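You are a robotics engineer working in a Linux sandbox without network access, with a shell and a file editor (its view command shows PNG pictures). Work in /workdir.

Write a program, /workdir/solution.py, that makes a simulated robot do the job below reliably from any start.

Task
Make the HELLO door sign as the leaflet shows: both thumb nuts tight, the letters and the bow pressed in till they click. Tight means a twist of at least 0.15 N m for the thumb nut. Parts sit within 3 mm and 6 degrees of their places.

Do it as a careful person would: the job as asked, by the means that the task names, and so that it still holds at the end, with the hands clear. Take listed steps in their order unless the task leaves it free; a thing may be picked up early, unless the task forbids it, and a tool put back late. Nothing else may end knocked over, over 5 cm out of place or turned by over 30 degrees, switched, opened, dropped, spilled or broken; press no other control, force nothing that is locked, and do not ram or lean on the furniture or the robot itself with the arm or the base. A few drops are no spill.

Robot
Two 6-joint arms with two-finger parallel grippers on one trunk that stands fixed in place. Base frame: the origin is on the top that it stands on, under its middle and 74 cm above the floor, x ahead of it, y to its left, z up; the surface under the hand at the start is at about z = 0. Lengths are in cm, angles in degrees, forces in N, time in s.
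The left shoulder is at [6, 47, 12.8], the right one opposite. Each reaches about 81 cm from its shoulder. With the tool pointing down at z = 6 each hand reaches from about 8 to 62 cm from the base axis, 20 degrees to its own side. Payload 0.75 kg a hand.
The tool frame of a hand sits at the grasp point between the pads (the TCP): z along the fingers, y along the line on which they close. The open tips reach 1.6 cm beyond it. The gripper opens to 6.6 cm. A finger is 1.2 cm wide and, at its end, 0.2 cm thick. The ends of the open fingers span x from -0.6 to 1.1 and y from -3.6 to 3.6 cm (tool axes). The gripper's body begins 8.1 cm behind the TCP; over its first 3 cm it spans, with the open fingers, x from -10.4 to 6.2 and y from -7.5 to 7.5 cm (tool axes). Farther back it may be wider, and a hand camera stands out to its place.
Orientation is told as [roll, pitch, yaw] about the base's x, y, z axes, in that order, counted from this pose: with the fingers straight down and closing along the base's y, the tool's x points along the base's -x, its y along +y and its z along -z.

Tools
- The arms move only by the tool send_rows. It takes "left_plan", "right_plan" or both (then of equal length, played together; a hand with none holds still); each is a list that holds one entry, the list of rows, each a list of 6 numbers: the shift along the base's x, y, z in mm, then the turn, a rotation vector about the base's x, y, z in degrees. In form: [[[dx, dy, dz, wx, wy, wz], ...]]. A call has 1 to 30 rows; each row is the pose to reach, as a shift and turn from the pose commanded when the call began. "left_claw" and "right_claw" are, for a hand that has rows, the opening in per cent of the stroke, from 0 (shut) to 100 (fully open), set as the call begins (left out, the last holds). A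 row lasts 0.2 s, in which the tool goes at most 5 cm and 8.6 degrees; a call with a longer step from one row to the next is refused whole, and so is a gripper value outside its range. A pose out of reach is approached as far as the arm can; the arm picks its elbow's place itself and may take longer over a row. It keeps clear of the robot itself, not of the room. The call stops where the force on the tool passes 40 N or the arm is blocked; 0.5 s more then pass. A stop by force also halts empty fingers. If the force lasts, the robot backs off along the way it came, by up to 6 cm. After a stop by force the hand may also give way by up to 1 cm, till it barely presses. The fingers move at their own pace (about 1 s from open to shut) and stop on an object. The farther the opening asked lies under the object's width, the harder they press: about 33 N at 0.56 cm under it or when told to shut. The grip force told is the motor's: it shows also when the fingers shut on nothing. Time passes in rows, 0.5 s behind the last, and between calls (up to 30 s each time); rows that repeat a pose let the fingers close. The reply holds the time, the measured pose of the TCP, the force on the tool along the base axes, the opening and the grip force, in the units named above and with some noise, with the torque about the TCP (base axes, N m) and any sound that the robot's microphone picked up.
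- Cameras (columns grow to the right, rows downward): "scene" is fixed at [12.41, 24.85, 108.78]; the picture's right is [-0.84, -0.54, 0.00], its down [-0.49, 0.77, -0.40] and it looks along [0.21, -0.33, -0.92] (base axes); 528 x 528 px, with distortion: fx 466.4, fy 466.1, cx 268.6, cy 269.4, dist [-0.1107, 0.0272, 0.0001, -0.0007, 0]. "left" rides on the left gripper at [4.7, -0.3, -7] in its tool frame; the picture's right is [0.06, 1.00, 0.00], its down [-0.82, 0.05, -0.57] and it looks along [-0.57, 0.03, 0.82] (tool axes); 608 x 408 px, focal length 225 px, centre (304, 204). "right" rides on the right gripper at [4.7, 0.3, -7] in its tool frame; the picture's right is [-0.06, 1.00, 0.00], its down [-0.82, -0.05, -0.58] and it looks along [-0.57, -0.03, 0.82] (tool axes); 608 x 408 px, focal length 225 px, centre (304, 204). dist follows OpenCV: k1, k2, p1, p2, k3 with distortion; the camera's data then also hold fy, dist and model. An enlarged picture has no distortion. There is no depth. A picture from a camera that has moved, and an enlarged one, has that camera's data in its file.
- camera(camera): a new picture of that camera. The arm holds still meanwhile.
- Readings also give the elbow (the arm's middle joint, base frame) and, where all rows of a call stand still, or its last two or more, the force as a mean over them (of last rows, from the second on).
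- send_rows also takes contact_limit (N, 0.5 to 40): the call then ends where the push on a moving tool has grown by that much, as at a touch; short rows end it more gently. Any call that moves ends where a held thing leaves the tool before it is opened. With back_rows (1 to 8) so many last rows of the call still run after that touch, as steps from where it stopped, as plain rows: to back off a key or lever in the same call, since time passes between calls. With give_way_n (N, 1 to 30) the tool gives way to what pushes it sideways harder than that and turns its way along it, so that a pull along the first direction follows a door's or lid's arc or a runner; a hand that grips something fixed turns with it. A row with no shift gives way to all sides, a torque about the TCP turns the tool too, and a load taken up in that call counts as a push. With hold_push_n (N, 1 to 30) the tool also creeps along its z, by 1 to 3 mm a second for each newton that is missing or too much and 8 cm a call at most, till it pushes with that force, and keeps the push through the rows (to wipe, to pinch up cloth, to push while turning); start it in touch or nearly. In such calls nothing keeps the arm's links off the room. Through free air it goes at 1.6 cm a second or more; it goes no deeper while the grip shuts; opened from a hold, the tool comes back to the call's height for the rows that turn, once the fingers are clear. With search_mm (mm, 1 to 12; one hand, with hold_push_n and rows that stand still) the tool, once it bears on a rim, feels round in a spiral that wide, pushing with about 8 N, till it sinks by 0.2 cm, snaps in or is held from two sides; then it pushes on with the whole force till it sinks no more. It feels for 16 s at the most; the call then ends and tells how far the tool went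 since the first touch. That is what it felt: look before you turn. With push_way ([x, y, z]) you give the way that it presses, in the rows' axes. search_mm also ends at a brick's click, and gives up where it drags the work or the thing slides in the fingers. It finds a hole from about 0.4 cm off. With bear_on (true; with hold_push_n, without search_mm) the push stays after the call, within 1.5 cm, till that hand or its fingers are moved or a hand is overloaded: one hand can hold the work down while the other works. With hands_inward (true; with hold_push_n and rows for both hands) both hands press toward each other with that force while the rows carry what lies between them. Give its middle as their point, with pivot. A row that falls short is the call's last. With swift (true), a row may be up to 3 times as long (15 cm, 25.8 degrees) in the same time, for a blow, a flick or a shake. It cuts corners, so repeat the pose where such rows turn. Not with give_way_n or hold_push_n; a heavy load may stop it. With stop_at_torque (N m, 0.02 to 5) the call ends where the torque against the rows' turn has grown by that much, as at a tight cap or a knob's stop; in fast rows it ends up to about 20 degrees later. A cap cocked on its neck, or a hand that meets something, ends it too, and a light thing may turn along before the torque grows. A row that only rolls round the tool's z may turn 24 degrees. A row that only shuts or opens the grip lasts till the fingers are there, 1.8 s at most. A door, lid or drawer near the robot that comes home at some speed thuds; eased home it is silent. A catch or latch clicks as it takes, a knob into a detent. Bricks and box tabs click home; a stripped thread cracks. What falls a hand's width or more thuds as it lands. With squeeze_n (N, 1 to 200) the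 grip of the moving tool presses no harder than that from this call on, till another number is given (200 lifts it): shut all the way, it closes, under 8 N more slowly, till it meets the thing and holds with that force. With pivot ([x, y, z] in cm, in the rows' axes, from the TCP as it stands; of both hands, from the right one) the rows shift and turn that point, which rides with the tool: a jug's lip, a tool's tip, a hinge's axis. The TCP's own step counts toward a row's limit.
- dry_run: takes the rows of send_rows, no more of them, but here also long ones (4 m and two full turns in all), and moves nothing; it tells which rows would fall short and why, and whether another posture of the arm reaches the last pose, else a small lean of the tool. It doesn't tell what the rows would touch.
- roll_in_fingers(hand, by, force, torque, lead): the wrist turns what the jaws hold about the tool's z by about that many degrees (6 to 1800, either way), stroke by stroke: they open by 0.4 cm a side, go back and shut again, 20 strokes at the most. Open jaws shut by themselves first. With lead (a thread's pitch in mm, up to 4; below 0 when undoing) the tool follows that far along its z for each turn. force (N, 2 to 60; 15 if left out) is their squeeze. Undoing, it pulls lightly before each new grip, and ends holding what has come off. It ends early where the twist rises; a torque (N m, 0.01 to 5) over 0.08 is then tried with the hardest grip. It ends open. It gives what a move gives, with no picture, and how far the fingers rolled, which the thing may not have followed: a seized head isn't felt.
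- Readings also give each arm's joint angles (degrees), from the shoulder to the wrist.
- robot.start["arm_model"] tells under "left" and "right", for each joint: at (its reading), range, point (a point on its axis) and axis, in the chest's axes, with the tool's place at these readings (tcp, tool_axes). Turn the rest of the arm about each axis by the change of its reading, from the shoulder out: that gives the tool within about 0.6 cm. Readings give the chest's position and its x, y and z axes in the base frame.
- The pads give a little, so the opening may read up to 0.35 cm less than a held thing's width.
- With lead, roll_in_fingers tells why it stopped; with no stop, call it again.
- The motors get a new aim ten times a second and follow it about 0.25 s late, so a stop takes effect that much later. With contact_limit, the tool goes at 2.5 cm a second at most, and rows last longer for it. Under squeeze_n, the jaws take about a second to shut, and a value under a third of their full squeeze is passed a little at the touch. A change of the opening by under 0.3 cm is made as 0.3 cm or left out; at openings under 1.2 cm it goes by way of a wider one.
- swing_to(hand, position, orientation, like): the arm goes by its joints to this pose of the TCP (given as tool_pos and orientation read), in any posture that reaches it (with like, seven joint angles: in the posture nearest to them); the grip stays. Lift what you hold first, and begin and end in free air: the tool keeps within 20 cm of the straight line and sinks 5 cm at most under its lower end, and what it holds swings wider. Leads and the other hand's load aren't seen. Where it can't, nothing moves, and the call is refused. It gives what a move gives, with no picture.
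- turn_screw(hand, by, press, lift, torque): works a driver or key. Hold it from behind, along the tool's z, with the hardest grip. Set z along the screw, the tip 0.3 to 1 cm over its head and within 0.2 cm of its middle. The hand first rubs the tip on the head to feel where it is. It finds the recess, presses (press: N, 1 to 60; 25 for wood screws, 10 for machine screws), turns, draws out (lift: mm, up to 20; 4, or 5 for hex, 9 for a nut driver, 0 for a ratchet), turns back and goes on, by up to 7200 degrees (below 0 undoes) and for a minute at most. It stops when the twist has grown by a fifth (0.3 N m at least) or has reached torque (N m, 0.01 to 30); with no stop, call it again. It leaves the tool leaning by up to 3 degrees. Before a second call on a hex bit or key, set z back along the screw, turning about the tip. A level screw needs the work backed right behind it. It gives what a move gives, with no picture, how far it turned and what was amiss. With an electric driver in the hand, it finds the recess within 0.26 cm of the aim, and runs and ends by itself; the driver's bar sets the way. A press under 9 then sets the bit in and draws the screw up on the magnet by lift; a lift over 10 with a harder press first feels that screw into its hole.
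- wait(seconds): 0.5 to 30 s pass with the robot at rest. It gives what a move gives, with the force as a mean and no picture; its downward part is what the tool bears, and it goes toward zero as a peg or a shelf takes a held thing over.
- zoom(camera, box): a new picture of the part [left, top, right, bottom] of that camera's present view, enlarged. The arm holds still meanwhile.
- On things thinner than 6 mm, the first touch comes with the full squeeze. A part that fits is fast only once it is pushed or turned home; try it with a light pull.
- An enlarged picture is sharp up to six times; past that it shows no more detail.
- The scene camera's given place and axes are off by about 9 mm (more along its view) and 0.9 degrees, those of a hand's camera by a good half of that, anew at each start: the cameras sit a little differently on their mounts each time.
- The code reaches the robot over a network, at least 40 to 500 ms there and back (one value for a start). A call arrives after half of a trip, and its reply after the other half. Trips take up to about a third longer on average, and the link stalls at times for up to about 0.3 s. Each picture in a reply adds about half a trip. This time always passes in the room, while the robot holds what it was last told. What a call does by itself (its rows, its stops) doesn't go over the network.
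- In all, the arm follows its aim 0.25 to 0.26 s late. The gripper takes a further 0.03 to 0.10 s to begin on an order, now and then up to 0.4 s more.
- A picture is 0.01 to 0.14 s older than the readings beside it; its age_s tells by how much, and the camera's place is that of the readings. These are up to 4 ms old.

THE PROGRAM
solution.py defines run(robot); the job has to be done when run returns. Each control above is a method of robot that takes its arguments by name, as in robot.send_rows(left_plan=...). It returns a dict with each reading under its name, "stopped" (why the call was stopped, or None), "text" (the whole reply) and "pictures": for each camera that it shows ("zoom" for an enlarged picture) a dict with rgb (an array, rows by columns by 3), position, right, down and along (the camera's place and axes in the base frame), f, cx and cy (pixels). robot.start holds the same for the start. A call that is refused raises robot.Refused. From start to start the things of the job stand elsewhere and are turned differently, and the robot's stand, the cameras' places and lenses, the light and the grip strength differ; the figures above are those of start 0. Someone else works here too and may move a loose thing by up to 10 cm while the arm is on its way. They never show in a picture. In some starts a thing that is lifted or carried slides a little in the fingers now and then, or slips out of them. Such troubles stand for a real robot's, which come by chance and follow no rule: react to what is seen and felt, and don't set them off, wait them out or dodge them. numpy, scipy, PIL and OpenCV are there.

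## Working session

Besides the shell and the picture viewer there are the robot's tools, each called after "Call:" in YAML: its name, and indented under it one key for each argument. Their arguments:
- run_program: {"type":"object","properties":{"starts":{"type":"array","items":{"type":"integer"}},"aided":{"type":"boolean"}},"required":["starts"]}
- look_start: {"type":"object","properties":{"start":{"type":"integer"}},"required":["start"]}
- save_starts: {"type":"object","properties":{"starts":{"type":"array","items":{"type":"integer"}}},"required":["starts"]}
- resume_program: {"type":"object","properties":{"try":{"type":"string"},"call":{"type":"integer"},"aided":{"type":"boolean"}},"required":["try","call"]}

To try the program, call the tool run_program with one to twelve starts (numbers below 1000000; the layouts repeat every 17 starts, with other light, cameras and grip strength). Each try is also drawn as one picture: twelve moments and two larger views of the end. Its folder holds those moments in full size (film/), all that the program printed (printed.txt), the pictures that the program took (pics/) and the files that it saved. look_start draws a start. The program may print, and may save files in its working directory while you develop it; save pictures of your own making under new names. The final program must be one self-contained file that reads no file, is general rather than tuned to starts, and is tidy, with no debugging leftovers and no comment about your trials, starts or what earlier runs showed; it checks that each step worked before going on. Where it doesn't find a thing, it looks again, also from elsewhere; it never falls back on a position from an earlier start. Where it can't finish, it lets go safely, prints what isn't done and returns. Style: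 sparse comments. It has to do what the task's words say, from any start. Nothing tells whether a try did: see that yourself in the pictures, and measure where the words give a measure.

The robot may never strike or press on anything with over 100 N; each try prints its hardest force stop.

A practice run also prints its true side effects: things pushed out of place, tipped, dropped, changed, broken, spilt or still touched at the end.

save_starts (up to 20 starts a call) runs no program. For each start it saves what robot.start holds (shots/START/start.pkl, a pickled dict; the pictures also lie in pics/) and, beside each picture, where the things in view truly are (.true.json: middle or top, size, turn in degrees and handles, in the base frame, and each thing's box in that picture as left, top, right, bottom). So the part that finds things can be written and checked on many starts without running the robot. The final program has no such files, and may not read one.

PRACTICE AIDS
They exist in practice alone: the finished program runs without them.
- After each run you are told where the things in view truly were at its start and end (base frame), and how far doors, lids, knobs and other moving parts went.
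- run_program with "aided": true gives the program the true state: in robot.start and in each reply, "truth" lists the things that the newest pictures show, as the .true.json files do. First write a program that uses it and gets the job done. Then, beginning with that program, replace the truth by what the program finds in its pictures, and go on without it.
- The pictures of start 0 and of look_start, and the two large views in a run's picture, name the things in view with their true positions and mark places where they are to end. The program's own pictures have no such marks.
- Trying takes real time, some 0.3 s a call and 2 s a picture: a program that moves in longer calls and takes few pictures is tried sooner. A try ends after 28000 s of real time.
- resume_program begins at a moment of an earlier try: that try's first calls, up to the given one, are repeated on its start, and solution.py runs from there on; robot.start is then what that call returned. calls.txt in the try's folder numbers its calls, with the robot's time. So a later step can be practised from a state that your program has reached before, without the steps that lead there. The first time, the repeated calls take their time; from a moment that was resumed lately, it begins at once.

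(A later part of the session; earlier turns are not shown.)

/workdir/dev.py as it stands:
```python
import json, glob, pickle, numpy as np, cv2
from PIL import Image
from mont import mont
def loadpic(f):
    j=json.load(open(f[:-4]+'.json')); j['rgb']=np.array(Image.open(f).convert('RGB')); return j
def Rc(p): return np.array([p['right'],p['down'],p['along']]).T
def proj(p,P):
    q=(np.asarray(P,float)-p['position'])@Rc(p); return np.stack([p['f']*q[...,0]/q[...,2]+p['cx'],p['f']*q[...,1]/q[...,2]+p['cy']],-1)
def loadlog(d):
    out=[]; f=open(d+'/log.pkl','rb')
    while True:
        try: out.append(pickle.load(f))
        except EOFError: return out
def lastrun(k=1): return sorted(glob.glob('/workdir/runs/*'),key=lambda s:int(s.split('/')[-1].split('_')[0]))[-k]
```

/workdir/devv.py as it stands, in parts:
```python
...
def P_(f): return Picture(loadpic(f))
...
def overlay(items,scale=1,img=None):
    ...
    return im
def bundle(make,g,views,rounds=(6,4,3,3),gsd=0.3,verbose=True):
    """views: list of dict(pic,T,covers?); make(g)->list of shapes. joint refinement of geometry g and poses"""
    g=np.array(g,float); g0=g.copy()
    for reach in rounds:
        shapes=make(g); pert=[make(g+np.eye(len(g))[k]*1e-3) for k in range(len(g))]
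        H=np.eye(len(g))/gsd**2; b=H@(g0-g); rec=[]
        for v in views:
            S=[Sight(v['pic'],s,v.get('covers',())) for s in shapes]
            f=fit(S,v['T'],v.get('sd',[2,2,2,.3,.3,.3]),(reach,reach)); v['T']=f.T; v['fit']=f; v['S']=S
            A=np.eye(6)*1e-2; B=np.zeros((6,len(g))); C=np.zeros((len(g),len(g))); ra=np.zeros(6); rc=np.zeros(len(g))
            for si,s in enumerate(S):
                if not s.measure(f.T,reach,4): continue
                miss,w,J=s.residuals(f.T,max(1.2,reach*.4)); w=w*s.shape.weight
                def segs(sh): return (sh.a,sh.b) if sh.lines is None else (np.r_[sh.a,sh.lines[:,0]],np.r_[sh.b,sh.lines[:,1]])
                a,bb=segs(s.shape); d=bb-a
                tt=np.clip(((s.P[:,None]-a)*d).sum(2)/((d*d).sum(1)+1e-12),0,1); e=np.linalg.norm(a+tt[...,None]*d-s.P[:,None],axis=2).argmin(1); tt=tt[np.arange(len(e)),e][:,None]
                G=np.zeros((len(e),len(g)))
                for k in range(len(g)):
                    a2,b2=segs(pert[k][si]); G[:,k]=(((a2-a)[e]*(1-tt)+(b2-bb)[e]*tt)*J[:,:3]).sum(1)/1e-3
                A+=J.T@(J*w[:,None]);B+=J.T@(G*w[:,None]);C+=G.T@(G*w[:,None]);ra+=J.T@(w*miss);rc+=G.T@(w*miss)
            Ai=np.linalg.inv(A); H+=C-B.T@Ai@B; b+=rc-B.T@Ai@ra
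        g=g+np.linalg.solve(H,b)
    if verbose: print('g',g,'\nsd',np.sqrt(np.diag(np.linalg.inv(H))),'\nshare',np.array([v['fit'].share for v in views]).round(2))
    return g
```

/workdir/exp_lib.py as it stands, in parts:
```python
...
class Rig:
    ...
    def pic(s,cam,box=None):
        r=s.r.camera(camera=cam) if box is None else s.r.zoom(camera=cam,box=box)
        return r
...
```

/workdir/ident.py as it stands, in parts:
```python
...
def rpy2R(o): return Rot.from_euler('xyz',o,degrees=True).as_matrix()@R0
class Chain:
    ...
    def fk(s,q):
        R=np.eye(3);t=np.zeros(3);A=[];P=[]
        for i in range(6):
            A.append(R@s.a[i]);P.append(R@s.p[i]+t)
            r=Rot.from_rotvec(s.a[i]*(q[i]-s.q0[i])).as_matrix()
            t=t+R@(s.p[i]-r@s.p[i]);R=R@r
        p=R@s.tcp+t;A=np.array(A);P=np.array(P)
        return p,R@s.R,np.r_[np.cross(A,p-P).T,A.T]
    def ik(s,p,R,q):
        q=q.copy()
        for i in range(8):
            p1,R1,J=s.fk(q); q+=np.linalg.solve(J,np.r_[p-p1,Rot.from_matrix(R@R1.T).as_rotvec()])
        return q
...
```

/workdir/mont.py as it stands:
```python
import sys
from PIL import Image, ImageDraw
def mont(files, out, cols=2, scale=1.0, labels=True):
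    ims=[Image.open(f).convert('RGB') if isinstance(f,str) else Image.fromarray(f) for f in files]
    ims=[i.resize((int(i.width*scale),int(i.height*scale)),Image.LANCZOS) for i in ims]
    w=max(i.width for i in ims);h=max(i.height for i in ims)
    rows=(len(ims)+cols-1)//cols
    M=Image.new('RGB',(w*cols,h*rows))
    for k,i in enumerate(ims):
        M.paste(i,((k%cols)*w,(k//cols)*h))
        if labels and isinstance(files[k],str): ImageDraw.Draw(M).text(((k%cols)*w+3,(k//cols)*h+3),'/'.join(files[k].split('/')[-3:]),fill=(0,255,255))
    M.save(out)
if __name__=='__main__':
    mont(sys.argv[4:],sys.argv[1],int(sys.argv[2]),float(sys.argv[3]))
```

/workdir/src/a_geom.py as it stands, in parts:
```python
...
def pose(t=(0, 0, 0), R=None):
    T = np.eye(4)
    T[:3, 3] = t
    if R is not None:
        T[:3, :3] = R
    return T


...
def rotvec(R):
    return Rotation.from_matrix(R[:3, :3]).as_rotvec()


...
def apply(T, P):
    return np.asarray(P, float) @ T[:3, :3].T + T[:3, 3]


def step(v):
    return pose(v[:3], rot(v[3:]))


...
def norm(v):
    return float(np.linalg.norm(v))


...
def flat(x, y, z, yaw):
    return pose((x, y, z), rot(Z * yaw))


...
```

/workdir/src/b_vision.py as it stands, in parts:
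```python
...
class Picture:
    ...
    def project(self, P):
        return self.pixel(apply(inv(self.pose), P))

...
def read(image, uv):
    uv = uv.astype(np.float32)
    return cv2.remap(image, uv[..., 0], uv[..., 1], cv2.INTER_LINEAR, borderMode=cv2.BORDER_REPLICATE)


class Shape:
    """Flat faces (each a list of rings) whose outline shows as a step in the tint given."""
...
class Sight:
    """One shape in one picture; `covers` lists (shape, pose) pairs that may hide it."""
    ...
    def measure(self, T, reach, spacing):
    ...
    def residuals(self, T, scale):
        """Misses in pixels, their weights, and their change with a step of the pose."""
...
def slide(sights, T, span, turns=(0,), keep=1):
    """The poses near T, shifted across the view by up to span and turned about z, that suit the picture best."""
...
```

```bash
cd /workdir && head -30 runs/005_start0/calls.txt | cut -c1-150; cat > an1.py <<'E'
from devv import *
from ident import Chain,rpy2R
D=pickle.load(open('v/roundfits.pkl','rb'))
OUT=[]
for s in (0,1,2):
    d=f'runs/005_start{s}'; L=loadlog(d); ch=Chain(L[0][2],'right')
    Tr=flat(38,-9,2.0,-np.pi/2)
    for f,T,given,sd,share in D:
        if d not in f: continue
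        j=[i for i,l in enumerate(L) if l[0]=='camera' and 'right' in l[2]['pictures'] and np.allclose(l[2]['pictures']['right']['position'],given[:3,3],atol=2e-3)][0]
        while 'right_tool_pos' not in L[j][2]: j-=1
        r=L[j][2]; tool=pose(r['right_tool_pos'],rpy2R(r['right_orientation']))
        camtrue=Tr@inv(T)@given
        mount=inv(tool)@given
        tooltrue=camtrue@inv(mount)
        e=np.r_[tooltrue[:3,3]-tool[:3,3],rotvec(tooltrue[:3,:3]@tool[:3,:3].T)/DEG]
        g=gap(tool,tooltrue); g[3:]/=DEG
        q=np.radians(r['right_joint angles'])[[0,1,3,4,5,6]]
        OUT.append(dict(s=s,q=q,tool=tool,cam=camtrue,given=given,sd=sd,r=r,f=f))
        if s==0: print(np.array(r['right_tool_pos']).round(0),np.array(r['right_orientation']).round(0),'base',e.round(2),'tool',g.round(1),(sd[3:].max()/DEG).round(2))
    print(mount.round(3)[:3])
pickle.dump(OUT,open('v/camtrue.pkl','wb'))
E
python3 an1.py
```

```text
1 1.9 s send_rows
2 3.6 s send_rows
3 5.5 s send_rows
4 5.7 s camera
5 7.9 s send_rows
6 8.1 s camera
7 10.5 s send_rows
8 10.7 s camera
9 13.0 s send_rows
10 13.2 s camera
11 15.4 s send_rows
12 15.6 s camera
13 18.4 s send_rows
14 18.6 s camera
15 21.7 s send_rows
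16 21.9 s camera
17 23.5 s send_rows
18 25.1 s send_rows
19 26.6 s send_rows
20 28.1 s send_rows
21 29.6 s send_rows
22 31.1 s send_rows
23 31.3 s camera
24 33.4 s send_rows
25 33.6 s camera
26 35.2 s send_rows
27 36.7 s send_rows
28 38.2 s send_rows
29 39.8 s send_rows
30 41.3 s send_rows
[ 43. -16.   9.] [ -2. -10. 104.] base [ 0.59  0.61 -1.15 -1.21  0.78 -3.14] tool [-0.2 -0.7  1.2 -0.5  1.1  3.2] 0.08
[ 43. -16.  10.] [ -4.  -4. 105.] base [ 0.68  0.37 -1.21 -1.02  0.43 -3.17] tool [-0.1 -0.7  1.3 -0.5  1.1  3.2] 0.08
[34. -8. 14.] [  3.  -4. 140.] base [ 0.23  0.1  -1.08 -1.23 -0.18 -3.22] tool [ 0.2 -0.3  1.1 -0.6  0.7  3.3] 0.2
[33. -8. 14.] [  4.  -3. 139.] base [ 0.22  0.06 -1.1  -1.24 -0.32 -3.24] tool [ 0.2 -0.3  1.1 -0.6  0.8  3.3] 0.23
[ 32. -15.  11.] [ 1.  0. 17.] base [ 1.36 -0.37 -1.21 -1.7   0.69 -3.2 ] tool [-1.2 -0.8  1.2  1.4  1.1  3.2] 0.11
[ 35. -15.  15.] [ 5. -2. 16.] base [ 1.38 -0.31 -1.19 -1.59  1.01 -3.2 ] tool [-1.2 -0.8  1.2  1.4  1.1  3.3] 0.17
[ 41. -16.  17.] [-8. -5. -8.] base [ 1.47 -0.85 -1.02 -1.19  0.39 -3.51] tool [-1.5 -0.5  1.2  1.5  0.7  3.3] 0.29
[ 43. -16.  19.] [-7. -2. -7.] base [ 1.45 -0.76 -1.09 -1.42  0.62 -3.52] tool [-1.5 -0.4  1.2  1.6  0.8  3.4] 0.36
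[ 34. -12.  10.] [ 0.  8. 56.] base [ 1.12 -0.11 -1.22 -1.91 -0.21 -3.15] tool [-0.7 -1.   1.1  0.8  1.5  3.3] 0.1
[ 34. -13.  10.] [ 4.  7. 59.] base [ 1.02 -0.06 -1.22 -1.99 -0.04 -3.07] tool [-0.6 -1.   1.1  0.7  1.5  3.3] 0.09
[ 39. -20.  12.] [  5.  -6. 142.] base [ 0.08  0.12 -1.11 -1.3   0.19 -3.19] tool [ 0.1 -0.2  1.1 -0.8  0.4  3.3] 0.12
[ 40. -22.  12.] [  4.  -9. 142.] base [ 0.01  0.22 -1.07 -1.39  0.3  -3.09] tool [ 0.  -0.3  1.1 -0.8  0.4  3.3] 0.12
[ 32. -15.  11.] [ -8.   8. 100.] base [ 0.99  0.08 -1.22 -0.72 -0.71 -3.31] tool [-0.1 -0.8  1.4  0.1  1.3  3.2] 0.09
[ 31. -14.  11.] [ -9.   9. 101.] base [ 0.99  0.05 -1.2  -0.65 -0.91 -3.32] tool [-0.1 -0.8  1.3  0.2  1.4  3.2] 0.1
[38. -4.  9.] [-10.   0.  29.] base [ 1.5  -0.34 -1.08 -1.48 -0.22 -3.49] tool [-1.2 -0.8  1.2  1.4  1.1  3.4] 0.11
[40. -5.  7.] [-12.   2.  31.] base [ 1.51 -0.39 -1.06 -1.37 -0.3  -3.44] tool [-1.1 -0.9  1.2  1.2  1.1  3.3] 0.17
[ 31. -15.  14.] [  1.  -6. -65.] base [ 0.95 -1.23 -1.06 -0.89  0.63 -3.48] tool [-1.4  0.3  1.2  1.3 -0.6  3.4] 0.24
[ 29. -12.  16.] [  1.  -7. -62.] base [ 1.04 -1.22 -1.04 -0.84  0.39 -3.49] tool [-1.4  0.3  1.2  1.2 -0.6  3.4] 0.24
[ 36. -15.  12.] [ 6. 10.  6.] base [ 1.11 -0.39 -1.29 -2.12  1.18 -2.91] tool [-1.3 -0.6  1.   1.5  1.1  3.3] 0.12
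[ 35. -14.  10.] [ 4. 10.  3.] base [ 1.11 -0.46 -1.28 -2.15  1.04 -2.9 ] tool [-1.3 -0.6  1.   1.6  0.9  3.3] 0.12
[38. -7. 14.] [ -4.  -1. -99.] base [ 0.44 -1.05 -1.11 -0.9   0.95 -3.35] tool [-1.   0.7  1.1  0.9 -0.8  3.4] 0.12
[38. -5. 11.] [  -6.   -4. -100.] base [ 0.38 -1.08 -1.05 -1.06  0.74 -3.33] tool [-0.9  0.7  1.   0.8 -0.8  3.4] 0.09
[41. -7. 12.] [-10.   9.  -1.] base [ 1.03 -0.94 -1.19 -2.03  0.25 -3.36] tool [-1.2 -0.7  1.2  1.5  0.8  3.5] 0.14
[42. -8. 12.] [-11.   9.   2.] base [ 1.09 -0.88 -1.17 -2.06  0.16 -3.41] tool [-1.2 -0.7  1.2  1.5  0.9  3.6] 0.14
[ 39. -19.   9.] [  6.   1. -22.] base [ 1.24 -0.7  -1.28 -1.16  1.49 -2.99] tool [-1.4 -0.3  1.2  1.6  0.7  3.1] 0.19
[ 38. -18.   9.] [  6.   0. -23.] base [ 1.24 -0.72 -1.26 -1.18  1.47 -3.08] tool [-1.4 -0.3  1.2  1.6  0.6  3.2] 0.14
[42. -6. 15.] [  -3.    1. -100.] base [ 0.5  -0.98 -1.15 -0.75  1.12 -3.42] tool [-0.9  0.7  1.1  0.9 -0.8  3.5] 0.13
[41. -5. 13.] [ -2.  -3. -98.] base [ 0.5  -1.1  -1.07 -0.78  0.83 -3.49] tool [-1.   0.7  1.1  0.9 -0.8  3.5] 0.12
[[-0.061 -0.817 -0.574  4.815]
 [ 0.998 -0.05  -0.035  0.275]
 [-0.    -0.575  0.818 -6.974]]
[[-0.059 -0.817 -0.573  4.656]
 [ 0.998 -0.047 -0.034  0.328]
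 [ 0.001 -0.574  0.819 -7.003]]
[[-0.06  -0.817 -0.574  4.733]
 [ 0.998 -0.049 -0.035  0.229]
 [ 0.    -0.575  0.818 -7.009]]
```

```bash
cd /workdir && cat > an2.py <<'E'
from devv import *
from ident import Chain,rpy2R
O=pickle.load(open('v/camtrue.pkl','rb'))
for s in (0,1,2):
    L=loadlog(f'runs/005_start{s}'); ch=Chain(L[0][2],'right'); D=[o for o in O if o['s']==s]
    mount=inv(D[0]['tool'])@D[0]['given']
    for o in D: o['q']=ch.ik(o['tool'][:3,3],o['tool'][:3,:3],o['q'])
    def res(x,raw=False):
        out=[]
        for o in D:
            p,R,J=ch.fk(o['q']+x[:6]*DEG)
            cam=pose(x[12:15])@pose(p,R)@mount@step(np.r_[x[6:9],x[9:12]*DEG])
            g=gap(cam@inv(mount),o['cam']@inv(mount)); g[3:]/=DEG
            if raw: out.append(np.r_[R@g[:3],R@g[3:]])
            else: out.append(g/np.r_[[.05]*3,[.2]*3])
        return np.array(out) if raw else np.r_[np.ravel(out),x[:6]/3,x[6:9]/.3,x[9:12]/.6,x[12:15]/.1]
    r=least_squares(res,np.zeros(15),loss='soft_l1')
    print(s,len(D),r.x.round(2)); print('   sd',np.sqrt(np.diag(np.linalg.inv(r.jac.T@r.jac))).round(2)); R=res(r.x,True); print('   rms',R.std(0).round(3))
    if s==0: print(R.round(2))
E
python3 an2.py
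```

```text
0 28 [-0.01  0.02  0.09 -0.31  1.01  3.18  0.03 -0.09  1.29  0.32 -0.49 -0.18  0.9   0.02  0.03]
   sd [0.1  0.1  0.15 0.04 0.14 0.69 0.05 0.04 0.06 0.04 0.39 0.56 0.07 0.06 0.09]
   rms [0.058 0.059 0.035 0.059 0.093 0.091]
[[ 0.04  0.09 -0.04 -0.05  0.03 -0.01]
 [ 0.01 -0.   -0.04  0.02  0.08  0.14]
 [-0.04  0.04  0.05 -0.    0.02  0.12]
 [-0.04  0.02  0.04  0.04 -0.07  0.03]
 [-0.03 -0.02 -0.01 -0.02  0.01 -0.03]
 [-0.   -0.02  0.01 -0.07  0.03  0.01]
 [ 0.08 -0.04  0.03 -0.02  0.03 -0.01]
 [ 0.11  0.01  0.04  0.03  0.1  -0.07]
 [ 0.01 -0.02  0.02  0.01  0.03  0.08]
 [-0.04 -0.04 -0.   -0.    0.01  0.04]
 [-0.05 -0.07  0.   -0.15  0.38  0.27]
 [ 0.01  0.05 -0.02 -0.1   0.04  0.1 ]
 [-0.03 -0.02 -0.01  0.1  -0.07  0.05]
 [-0.05 -0.   -0.02  0.07 -0.07  0.02]
 [ 0.02  0.09  0.04 -0.03 -0.02 -0.02]
 [ 0.03  0.07  0.02  0.06 -0.06  0.06]
 [-0.01 -0.01 -0.   -0.01 -0.05 -0.08]
 [-0.01 -0.    0.01  0.02 -0.13 -0.04]
 [ 0.02 -0.01  0.01  0.    0.06 -0.04]
 [-0.01  0.   -0.03 -0.11 -0.03  0.06]
 [ 0.02  0.08  0.04  0.06  0.11  0.03]
 [ 0.05  0.05  0.03  0.07 -0.03 -0.02]
 [-0.17 -0.17 -0.07  0.04  0.01 -0.07]
 [-0.12 -0.12 -0.05 -0.05  0.03 -0.08]
 [ 0.01 -0.07 -0.1   0.08 -0.01 -0.19]
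 [ 0.03 -0.03 -0.03  0.02 -0.    0.02]
 [ 0.1   0.05  0.   -0.02  0.17 -0.13]
 [ 0.06  0.04 -0.    0.03  0.07 -0.09]]
1 28 [ 0.71  0.71 -1.14 -2.64  4.94  1.63 -0.53  0.51  0.15 -0.3  -0.59 -0.12  1.53  0.07 -0.06]
   sd [0.11 0.11 0.17 0.05 0.16 0.69 0.05 0.05 0.08 0.05 0.4  0.56 0.08 0.06 0.1 ]
   rms [0.235 0.231 0.508 0.871 0.704 0.14 ]
2 26 [ 0.95  0.02  0.07 -2.85 -1.09  0.81 -0.07  0.5   1.63  0.31 -0.    0.06  0.22  0.17  0.04]
   sd [0.1  0.09 0.14 0.04 0.13 0.6  0.04 0.05 0.06 0.05 0.34 0.48 0.07 0.06 0.09]
   rms [0.022 0.036 0.034 0.071 0.042 0.067]
```

```bash
cd /workdir && for s in 0 1 2; do python3 -c "
import json;t=json.load(open([f for f in __import__('glob').glob('shots/$s/pics/*scene*.true.json')][0]))
print([ (x['name'],x['centre'],x['yaw'],x['foot_top_z']) for x in t['things'] if 'round' in x['name'] or 'board' in x['name']])"; done; ls runs/005_start0/pics/*.png | xargs -n1 basename | tr '\n' ' '; python3 mont.py v/a.png 3 0.8 runs/005_start0/pics/0{05,07,10,12,14,17}_right.png runs/005_start{1,2}/pics/005_right.png runs/005_start0/pics/175_left.png
```

```text
[('door round', [38.4, -9.0, 2.5], -90.0, [0.8, 4.2]), ('sign board', [38.0, -9.0, 1.4], -90.0, [0.0, 2.7])]
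[('door round', [38.4, -9.0, 2.5], -90.0, [0.8, 4.2])]
[]
000_left.png 000_right.png 000_scene.png 005_right.png 007_right.png 010_right.png 012_right.png 014_right.png 017_right.png 020_right.png 028_right.png 031_right.png 039_right.png 042_right.png 050_right.png 053_right.png 061_right.png 064_right.png 072_right.png 075_right.png 083_right.png 086_right.png 094_right.png 097_right.png 105_right.png 108_right.png 116_right.png 118_right.png 126_right.png 129_right.png 137_right.png 139_right.png 147_right.png 149_right.png 157_right.png 160_right.png 167_right.png 173_left.png 175_left.png 178_left.png 180_left.png 182_left.png 184_left.png 
```

View /workdir/v/a.png

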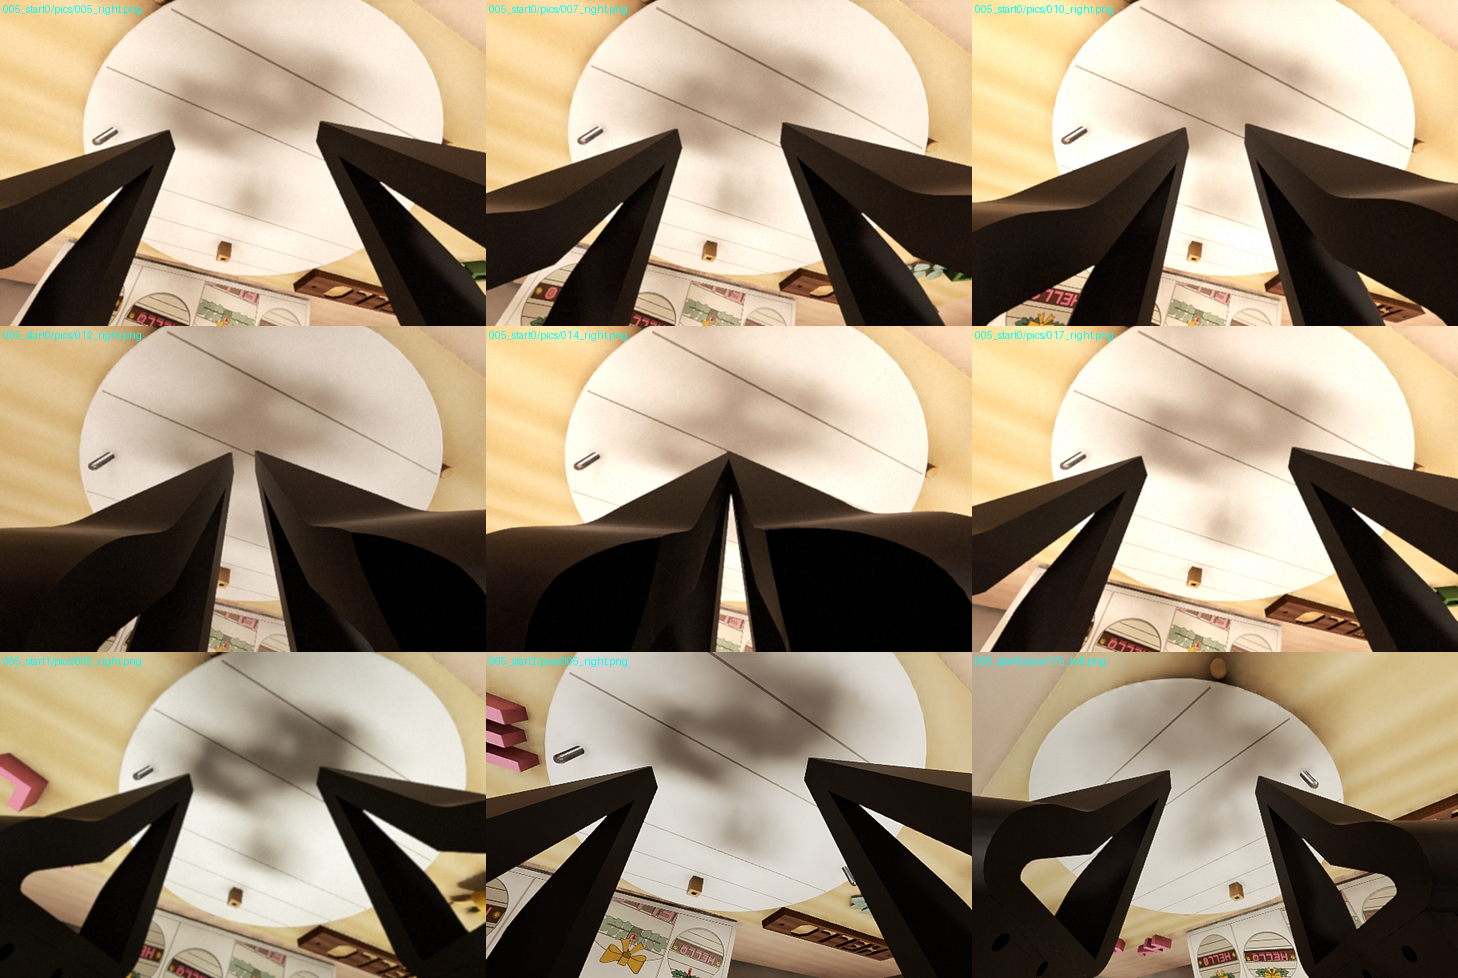

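```bash
cd /workdir && python3 - <<'E'
import re
s=open('devv.py').read()
s=s[:s.index('def bundle')]+'''def bundle(g,views,rounds=(6,4,3,3),gsd=0.3,verbose=True):
    """views: dict(make=g->[Sight], T, sd?, prior?); joint refinement of geometry g and poses"""
    g=np.array(g,float); g0=g.copy(); gsd=np.ones(len(g))*gsd
    for reach in rounds:
        H=np.diag(1/gsd**2); b=H@(g0-g)
        for v in views:
            S=v['make'](g); pert=[v['make'](g+np.eye(len(g))[k]*1e-3) for k in range(len(g))]
            sd=np.array(v.get('sd',[2,2,2,.3,.3,.3])); prior=v.get('prior',v['T'])
            f=fit(S,v['T'],sd,(reach,reach),prior); v['T']=f.T; v['fit']=f; v['S']=S
            A=np.diag(1/sd**2); B=np.zeros((6,len(g))); C=np.zeros((len(g),len(g))); ra=A@gap(f.T,prior); rc=np.zeros(len(g))
            for si,s in enumerate(S):
                if not s.measure(f.T,reach,4): continue
                sc=max(1.2,reach*.4); miss,w,J=s.residuals(f.T,sc); w=w*s.shape.weight/sc**2
                def segs(q):
                    sh=q.shape; a,b=(sh.a,sh.b) if sh.lines is None else (np.r_[sh.a,sh.lines[:,0]],np.r_[sh.b,sh.lines[:,1]])
                    return apply(q.offset,a),apply(q.offset,b)
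                a,bb=segs(s); d=bb-a
                tt=np.clip(((s.P[:,None]-a)*d).sum(2)/((d*d).sum(1)+1e-12),0,1); e=np.linalg.norm(a+tt[...,None]*d-s.P[:,None],axis=2).argmin(1); tt=tt[np.arange(len(e)),e][:,None]
                G=np.zeros((len(e),len(g)))
                for k in range(len(g)):
                    a2,b2=segs(pert[k][si]); G[:,k]=(((a2-a)[e]*(1-tt)+(b2-bb)[e]*tt)*J[:,:3]).sum(1)/1e-3
                A+=J.T@(J*w[:,None]);B+=J.T@(G*w[:,None]);C+=G.T@(G*w[:,None]);ra+=J.T@(w*miss);rc+=G.T@(w*miss)
            Ai=np.linalg.inv(A); H+=C-B.T@Ai@B; b+=rc-B.T@Ai@ra
        g=g+np.linalg.solve(H,b)
    if verbose: print('g',g,'\\nsd',np.sqrt(np.diag(np.linalg.inv(H))),'\\nshare',np.array([v['fit'].share for v in views]).round(2))
    return g
R0=np.diag([-1.,1,-1])
def toolof(r,h): return pose(r[h+'_tool_pos'],Rotation.from_euler('xyz',r[h+'_orientation'],degrees=True).as_matrix()@R0)
def logged_pics(d):
    """[(Picture, camera name, last reading, file)] of a logged run"""
    L=loadlog(d); out=[]; files={}
    for f in glob.glob(d+'/pics/*.json'):
        if 'true' in f: continue
        j=json.load(open(f)); files[(tuple(np.round(j['position'],2)),round(j['f'],1),round(j['cx']),round(j['cy']))]=files.get((tuple(np.round(j['position'],2)),round(j['f'],1),round(j['cx']),round(j['cy'])),[])+[f[:-5]+'.png']
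    last=L[0][2]
    for n,kw,r in L:
        if 'right_tool_pos' in r: last=r
        for c,p in r['pictures'].items():
            k=(tuple(np.round(p['position'],2)),round(p['f'],1),round(p['cx']),round(p['cy']))
            if k not in files or not files[k]: continue
            files[k].sort(); f=files[k].pop(0)
            out.append((P_(f),kw.get('camera',c),last,f))
    return out
'''
open('devv.py','w').write(s)
E
cat > t1.py <<'E'
from devv import *
A=logged_pics('runs/005_start0')
print([(f.split('/')[-1][:3],c[0],r[c+'_opening']) for p,c,r,f in A if c!='scene'][:9],[(f.split('/')[-1][:3],c[0],r[c+'_opening']) for p,c,r,f in A if c!='scene'][-6:])
ims=[]
for p,c,r,f in A[3:8:2]+A[-2:-1]:
    im=cv2.resize((255*(p.rgb/255)**0.5).astype(np.uint8),None,fx=1.3,fy=1.3)
    for x in range(0,608,50): cv2.putText(im,str(x),(int(x*1.3),10),0,.35,(255,0,0)); cv2.line(im,(int(x*1.3),0),(int(x*1.3),600),(0,160,255),1)
    for y in range(0,408,50): cv2.putText(im,str(y),(0,int(y*1.3)),0,.35,(255,0,0)); cv2.line(im,(0,int(y*1.3)),(900,int(y*1.3)),(0,160,255),1)
    ims.append(im)
mont(ims,'v/a.png',2)
E
python3 t1.py
```

```text
[('000', 'r', 6.6), ('000', 'l', 6.6), ('005', 'r', 6.6), ('007', 'r', 4.6), ('010', 'r', 2.59), ('012', 'r', 1.0), ('014', 'r', 0.0), ('017', 'r', 6.6), ('020', 'r', 6.6)] [('173', 'l', 6.6), ('175', 'l', 4.6), ('178', 'l', 2.59), ('180', 'l', 1.0), ('182', 'l', 0.0), ('184', 'l', 6.6)]
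```

View /workdir/v/a.png

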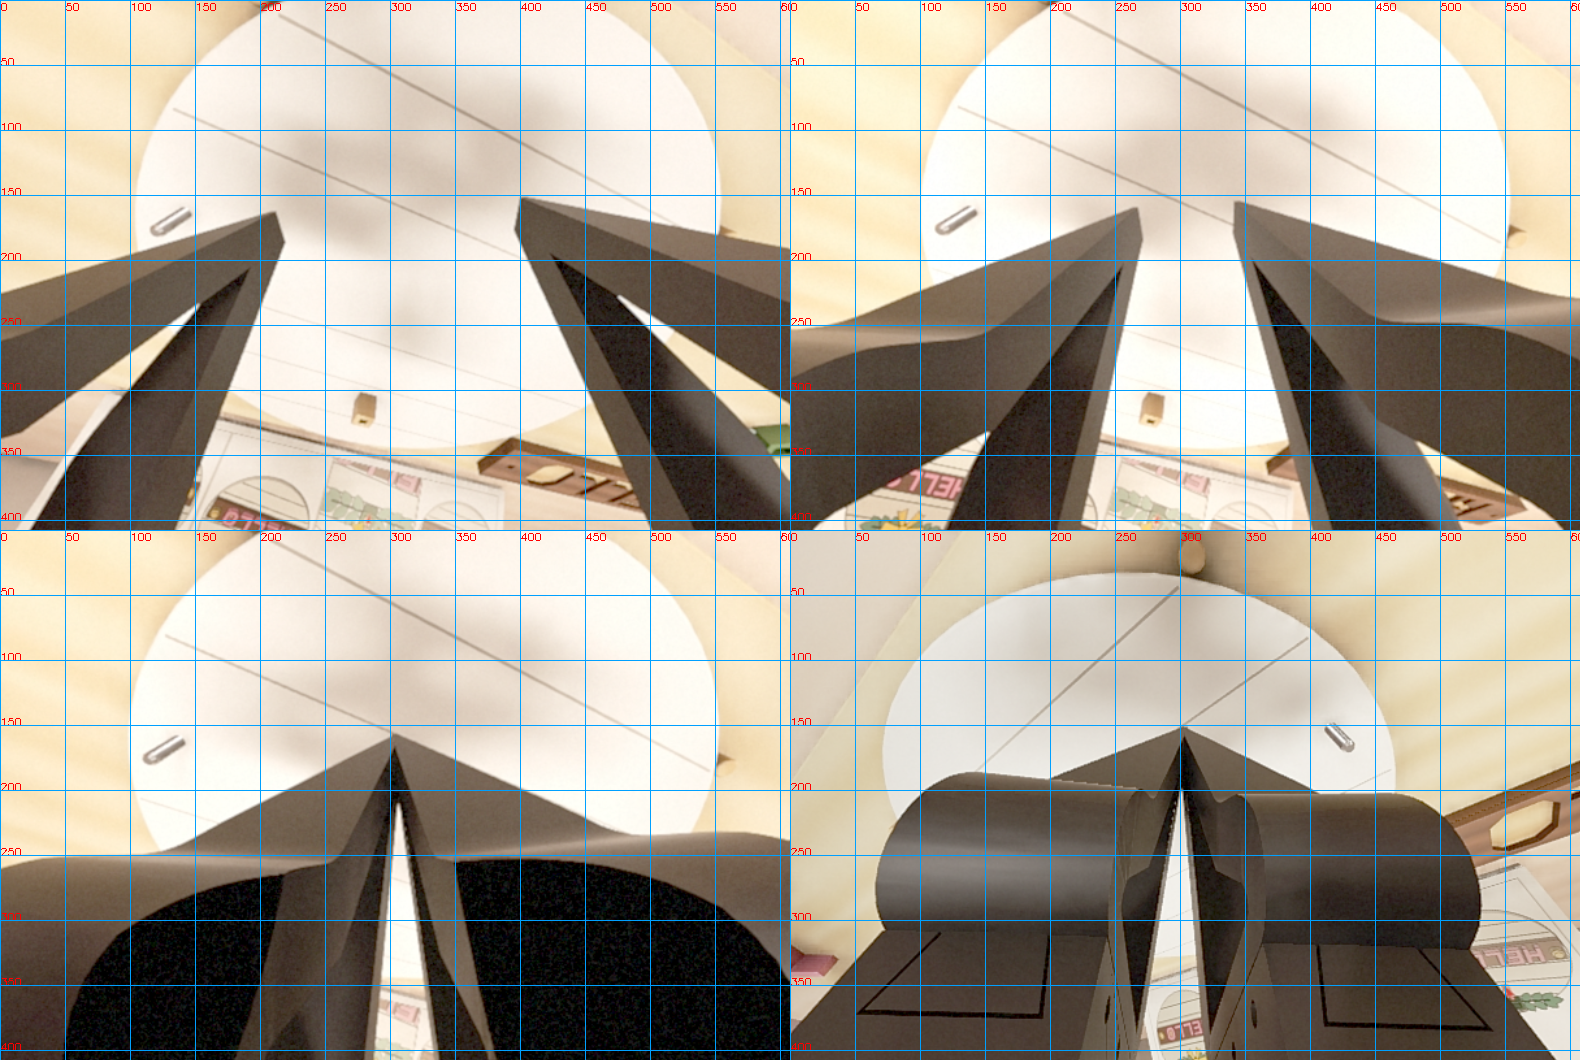

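```bash
cd /workdir && cat > g_finger.py <<'E'
from devv import *
def blades(g,opening):
    xa,ya,xc,yc,w,t,k=g
    ring=np.array([(xa,ya,-4.4),(-w,0,1.6),(w,k,1.6),(w,t,1.6),(xc,yc,-3.3),(xc-.5,yc+3,-4.5),(xa-.5,yc+5,-5)])+(0,opening/2,0)
    return Shape([],DARK,sheets=[[ring],[ring*(1,-1,1)]])
def cover(opening):
    a=np.array([(4.0,.6,-2.0),(4,12,-2),(-3,12,-3.5),(-2.2,2.2,-3),(0.3,1.1,-1.5)])
    return a
def toolpic(p,r,h):
    p.pose=inv(toolof(r,h))@p.given; return p
def lowmask(p,opening):
    m=np.ones_like(p.hidden)
    for sg in(1,-1):
        for a,b in (((-.6,0,1.6),(-2,.35,-3.8)),((-.6,0,1.6),(.6,0,1.6)),((.6,.2,1.6),(1.15,1.7,-1.5))):
            uv=p.project((np.array([a,b])+(0,opening/2,0))*(1,sg,1))
            cv2.line(m,tuple(uv[0].astype(int)),tuple(uv[1].astype(int)),0,26)
    return m
G=[-2.1,.39,1.48,2.6,.6,.2,0.0]
def first(p,opening):
    best=None; base=p.pose
    for d in (-2,-1,0,1,2):
        T=pose(-base[:3,2]*d)
        S=[Sight(p,blades(G,opening))]
        U=slide(S,T,1.3)[0]
        F=fit(S,U,[.6,.6,.8,.012,.012,.012],(10,6,3,3),prior=np.eye(4))
        if best is None or F.share>best.share: best=F
    return best
if __name__=='__main__':
    views=[]
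    for s in (0,1,2):
        A=logged_pics(f'runs/005_start{s}')
        for h,sel in (('right',A[3:9]),('left',A[-6:])):
            P=[(toolpic(p,r,h),r[h+'_opening']) for p,c,r,f in sel]
            F=first(*P[0]); print(s,h,round(F.share,2),gap(P[0][0].pose,inv(F.T)@P[0][0].pose).round(2))
            for p,o in P:
                b=p.pose; p.pose=inv(F.T)@b; p.hidden=lowmask(p,o); p.pose=b
            views.append(dict(make=lambda g,P=P:[Sight(p,blades(g,o)) for p,o in P if o>.5],T=F.T,sd=[.6,.6,.8,.01,.01,.01],prior=np.eye(4)))
    g=bundle(G,views,gsd=[.3,.3,.3,.3,.1,.1,.1],rounds=(8,6,4,3,3,3))
    for v in views: b=v['S'][0].pic.pose; e=gap(b,inv(v['T'])@b); print(e[:3].round(2),(e[3:]/DEG).round(2),v['fit'].sd[:3].round(3),(v['fit'].sd[3:]/DEG).round(2))
    mont([overlay([(v['S'][k],v['T'])]) for v in views[:3] for k in (0,2,3)],'v/a.png',3,.85)
E
time python3 g_finger.py
```

```text
0 right 0.77 [-0.08  0.14  1.5   0.01 -0.   -0.  ]
0 left 0.73 [-0.04  0.05  2.02  0.    0.02  0.  ]
1 right 0.71 [-0.57  0.02  2.1  -0.    0.02  0.  ]
1 left 0.76 [-0.09  0.05  1.64 -0.01  0.01  0.  ]
2 right 0.87 [-0.01 -0.17  2.41 -0.05  0.   -0.  ]
2 left 0.74 [-0.33 -0.4   1.6   0.    0.01  0.  ]
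g [-2.389  0.511  1.024  3.565  0.369  0.364  0.002] 
sd [0.026 0.004 0.027 0.073 0.007 0.026 0.012] 
share [0.8  0.72 0.68 0.75 0.63 0.74]
[-0.03  0.35  1.26] [ 0.19 -0.49 -0.02] [0.005 0.004 0.016] [0.09 0.13 0.07]
[0.1  0.33 1.73] [-0.04 -0.41 -0.22] [0.005 0.004 0.014] [0.1  0.12 0.05]
[-0.31  0.35  1.83] [ 0.08 -1.46 -0.58] [0.005 0.004 0.014] [0.1  0.13 0.05]
[0.06 0.38 1.33] [ 0.11 -0.44 -0.05] [0.006 0.005 0.016] [0.11 0.14 0.06]
[0.01 0.62 1.85] [ 0.26  0.11 -0.35] [0.005 0.004 0.011] [0.08 0.12 0.08]
[-0.23 -0.2   1.34] [-0.1  -0.24 -0.08] [0.006 0.005 0.014] [0.11 0.14 0.07]
real	0m4.635s
user	0m4.224s
sys	0m0.609s
```

View /workdir/v/a.png

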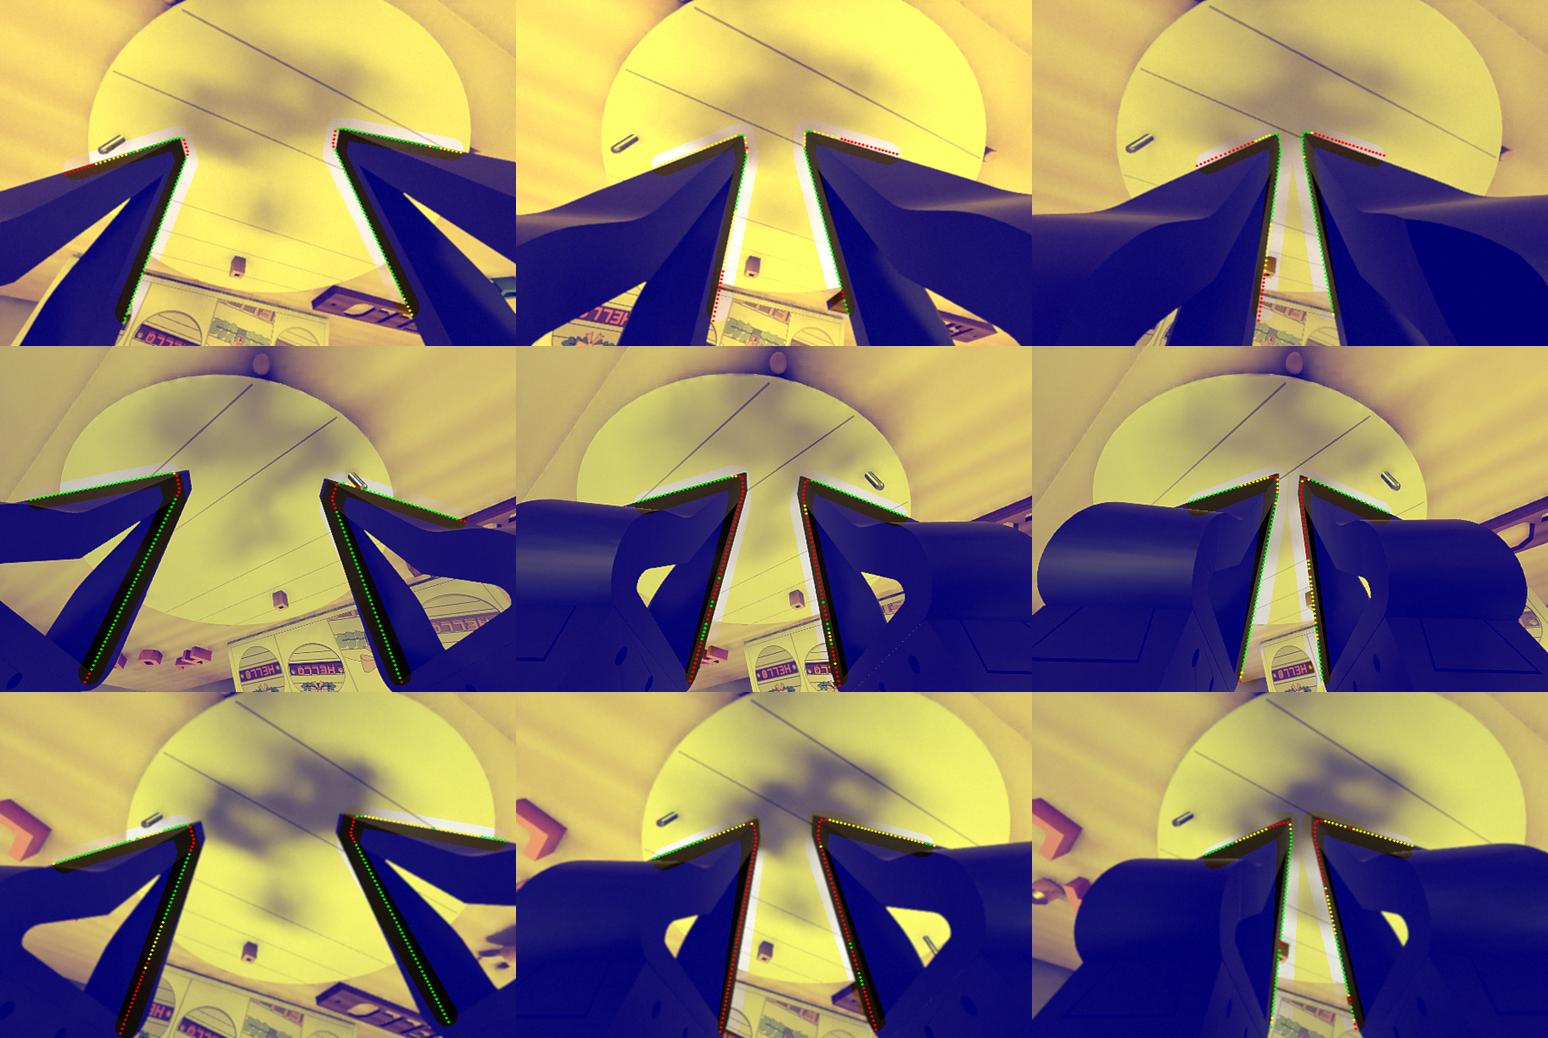

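```bash
cd /workdir && python3 - <<'E'
s=open('g_finger.py').read()
s=s.replace("p.pose=inv(toolof(r,h))@p.given; return p","p.pose=inv(toolof(r,h))@p.given; fl=.36*np.percentile(p.rgb,80); p.rgb=np.maximum(p.rgb,fl); p.smooth=cv2.GaussianBlur(p.rgb,(0,0),.7); return p")
s=s.replace("best=None; base=p.pose","best=None; base=p.pose; p.hidden=np.zeros_like(p.hidden); p.hidden[:,:90]=1; p.hidden[:,-90:]=1; p.hidden[330:]=1")
open('g_finger.py','w').write(s)
E
time python3 g_finger.py
```

```text
0 right 0.87 [-0.05  0.09  1.54  0.   -0.01 -0.  ]
0 left 0.91 [ 0.05  0.63  0.14 -0.    0.   -0.  ]
1 right 0.87 [-0.52  0.63  0.22 -0.01 -0.   -0.  ]
1 left 0.81 [ 0.    0.68 -0.28 -0.    0.   -0.  ]
2 right 0.81 [ 0.01  0.61  1.83 -0.    0.   -0.01]
2 left 0.94 [-0.24  0.14 -0.28  0.   -0.   -0.  ]
g [-2.666  0.607  1.446  2.435  0.493  0.174 -0.007] 
sd [0.031 0.005 0.025 0.045 0.006 0.025 0.009] 
share [0.96 0.99 0.98 0.97 0.92 0.98]
[0.03 0.16 1.57] [ 0.05 -0.93 -0.11] [0.004 0.003 0.01 ] [0.08 0.11 0.06]
[0.1  0.72 0.15] [-0.15 -0.1  -0.14] [0.006 0.004 0.016] [0.1  0.14 0.08]
[-0.45  0.73  0.23] [-0.37 -0.74 -0.33] [0.007 0.005 0.016] [0.11 0.16 0.09]
[-0.02  0.78 -0.33] [-0.16  0.18  0.01] [0.008 0.005 0.019] [0.11 0.17 0.1 ]
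[-0.    0.72  1.88] [ 0.28  0.24 -0.31] [0.004 0.003 0.011] [0.07 0.1  0.05]
[-0.21  0.23 -0.33] [-0.01 -0.26 -0.12] [0.008 0.005 0.018] [0.12 0.17 0.11]
real	0m4.126s
user	0m3.945s
sys	0m0.433s
```

View /workdir/v/a.png

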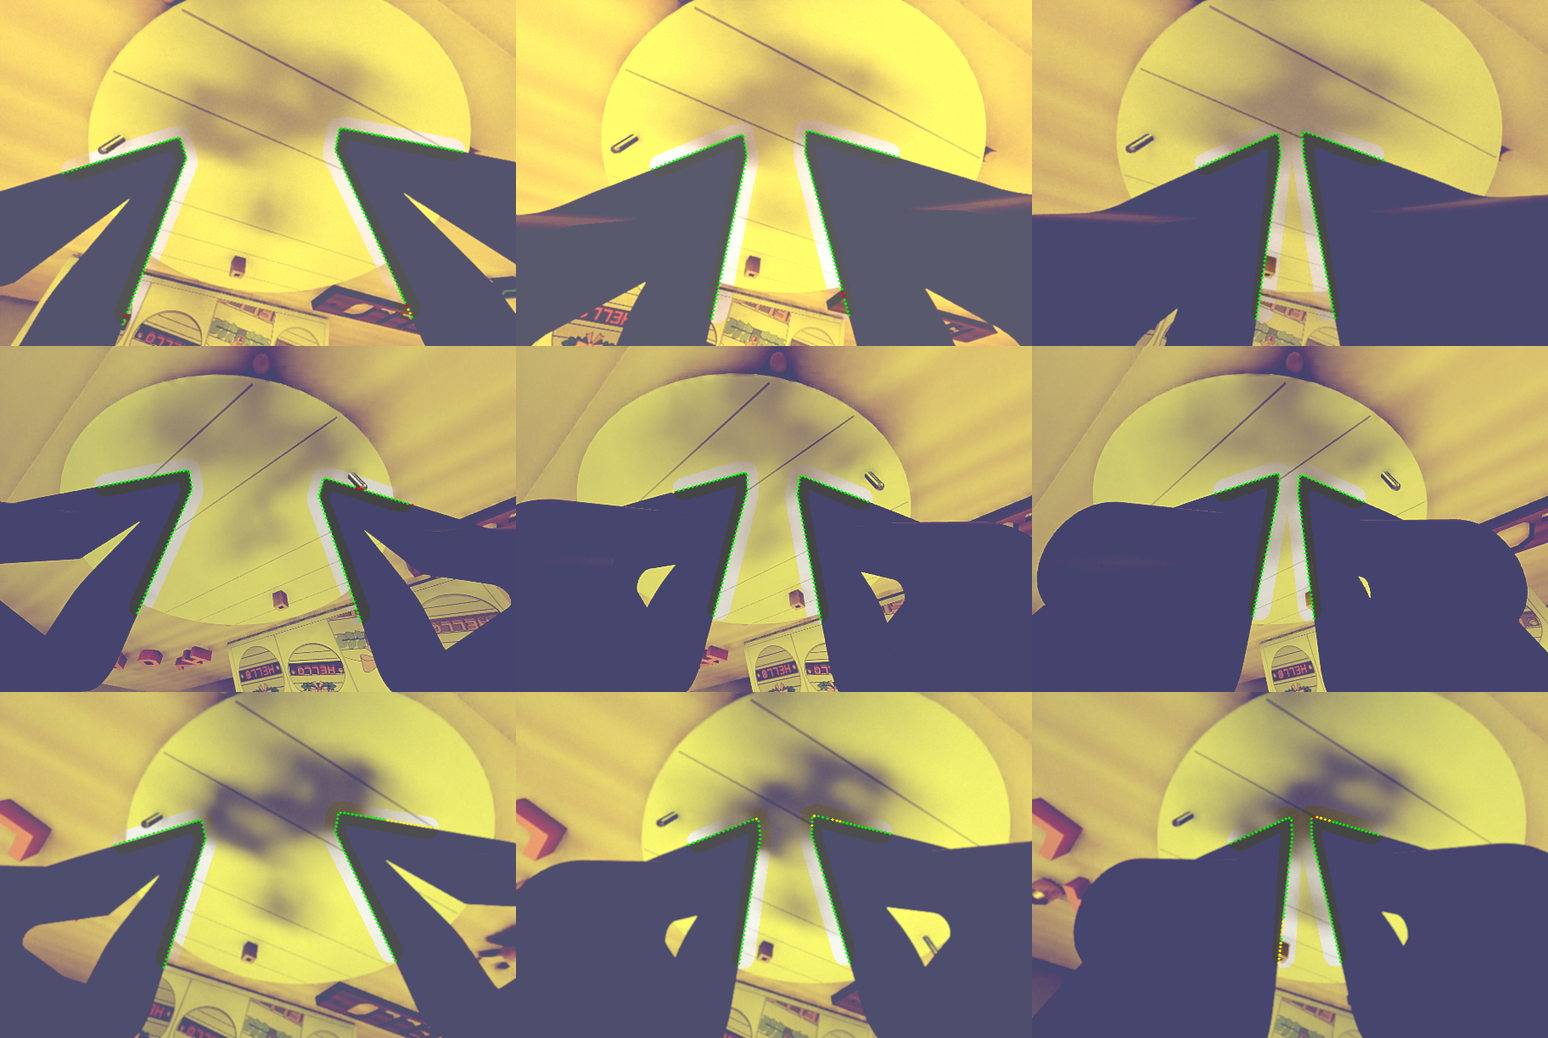

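```bash
cd /workdir && cat > an2.py <<'E'
from devv import *
from ident import Chain,rpy2R
import g_finger as gf
O=pickle.load(open('v/camtrue.pkl','rb'))
gf.G=[-2.666,.607,1.446,2.435,.493,.174,0]
for s in (0,1,2):
    L=loadlog(f'runs/005_start{s}'); ch=Chain(L[0][2],'right'); D=[o for o in O if o['s']==s]
    mount=inv(D[0]['tool'])@D[0]['given']
    for o in D: o['q']=ch.ik(o['tool'][:3,3],o['tool'][:3,:3],o['q'])
    def res(x,raw=False):
        out=[]
        for o in D:
            p,R,J=ch.fk(o['q']+x[:6]*DEG)
            cam=pose(x[12:15]+[.5,0,0])@pose(p,R)@mount@step(np.r_[x[6:9],x[9:12]*DEG])
            g=gap(cam@inv(mount),o['cam']@inv(mount)); g[3:]/=DEG
            if raw: out.append(np.r_[R@g[:3],R@g[3:]])
            else: out.append(g/np.r_[[.04]*3,[.1]*3])
        return np.array(out) if raw else np.r_[np.ravel(out),x[:6]/3,x[6:9]/1,x[9:12]/.6,x[12:15]/.5]
    r=least_squares(res,np.zeros(15),loss='soft_l1')
    R=res(r.x,True); D=[o for o,e in zip(D,R) if np.abs(e[:3]).max()<.4]
    r=least_squares(res,r.x,loss='soft_l1')
    print(s,len(D),'dq',r.x[:6].round(2),'base',r.x[12:].round(2)); R=res(r.x,True); print('   rms',R.std(0).round(3))
    M=mount@step(np.r_[r.x[6:9],r.x[9:12]*DEG])
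    A=logged_pics(f'runs/005_start{s}'); P=[(gf.toolpic(p,rr,'right'),rr['right_opening']) for p,c,rr,f in A[3:7]]
    F=gf.first(*P[0])
    for p,o in P: b=p.pose; p.pose=inv(F.T)@b; p.hidden=gf.lowmask(p,o); p.pose=b
    F=fit([Sight(p,gf.blades(gf.G,o)) for p,o in P],F.T,[.6,.6,.8,.01,.01,.01],(4,3,3),prior=np.eye(4))
    e=gap(np.eye(4),M@inv(P[0][0].pose)@F.T); print('   fingers in axis frame',e[:3].round(3),(e[3:]/DEG).round(2))
E
python3 an2.py
```

```text
0 28 dq [ 0.06 -0.01  0.15 -0.3   0.99  3.24] base [0.46 0.   0.05]
   rms [0.058 0.06  0.036 0.056 0.092 0.091]
   fingers in axis frame [ 0.373 -0.025 -0.045] [-0.27  0.2  -0.32]
1 26 dq [ 0.81  0.45 -0.64 -2.63  4.68  1.8 ] base [ 1.18  0.12 -0.07]
   rms [0.057 0.044 0.039 0.086 0.1   0.092]
   fingers in axis frame [ 0.37  -0.024  0.026] [-0.29 -0.15 -0.12]
2 26 dq [ 0.97 -0.01  0.09 -2.84 -1.06  0.85] base [-0.25  0.17  0.04]
   rms [0.023 0.036 0.034 0.072 0.042 0.067]
   fingers in axis frame [0.35  0.008 0.009] [-0.04  0.1   0.48]
```

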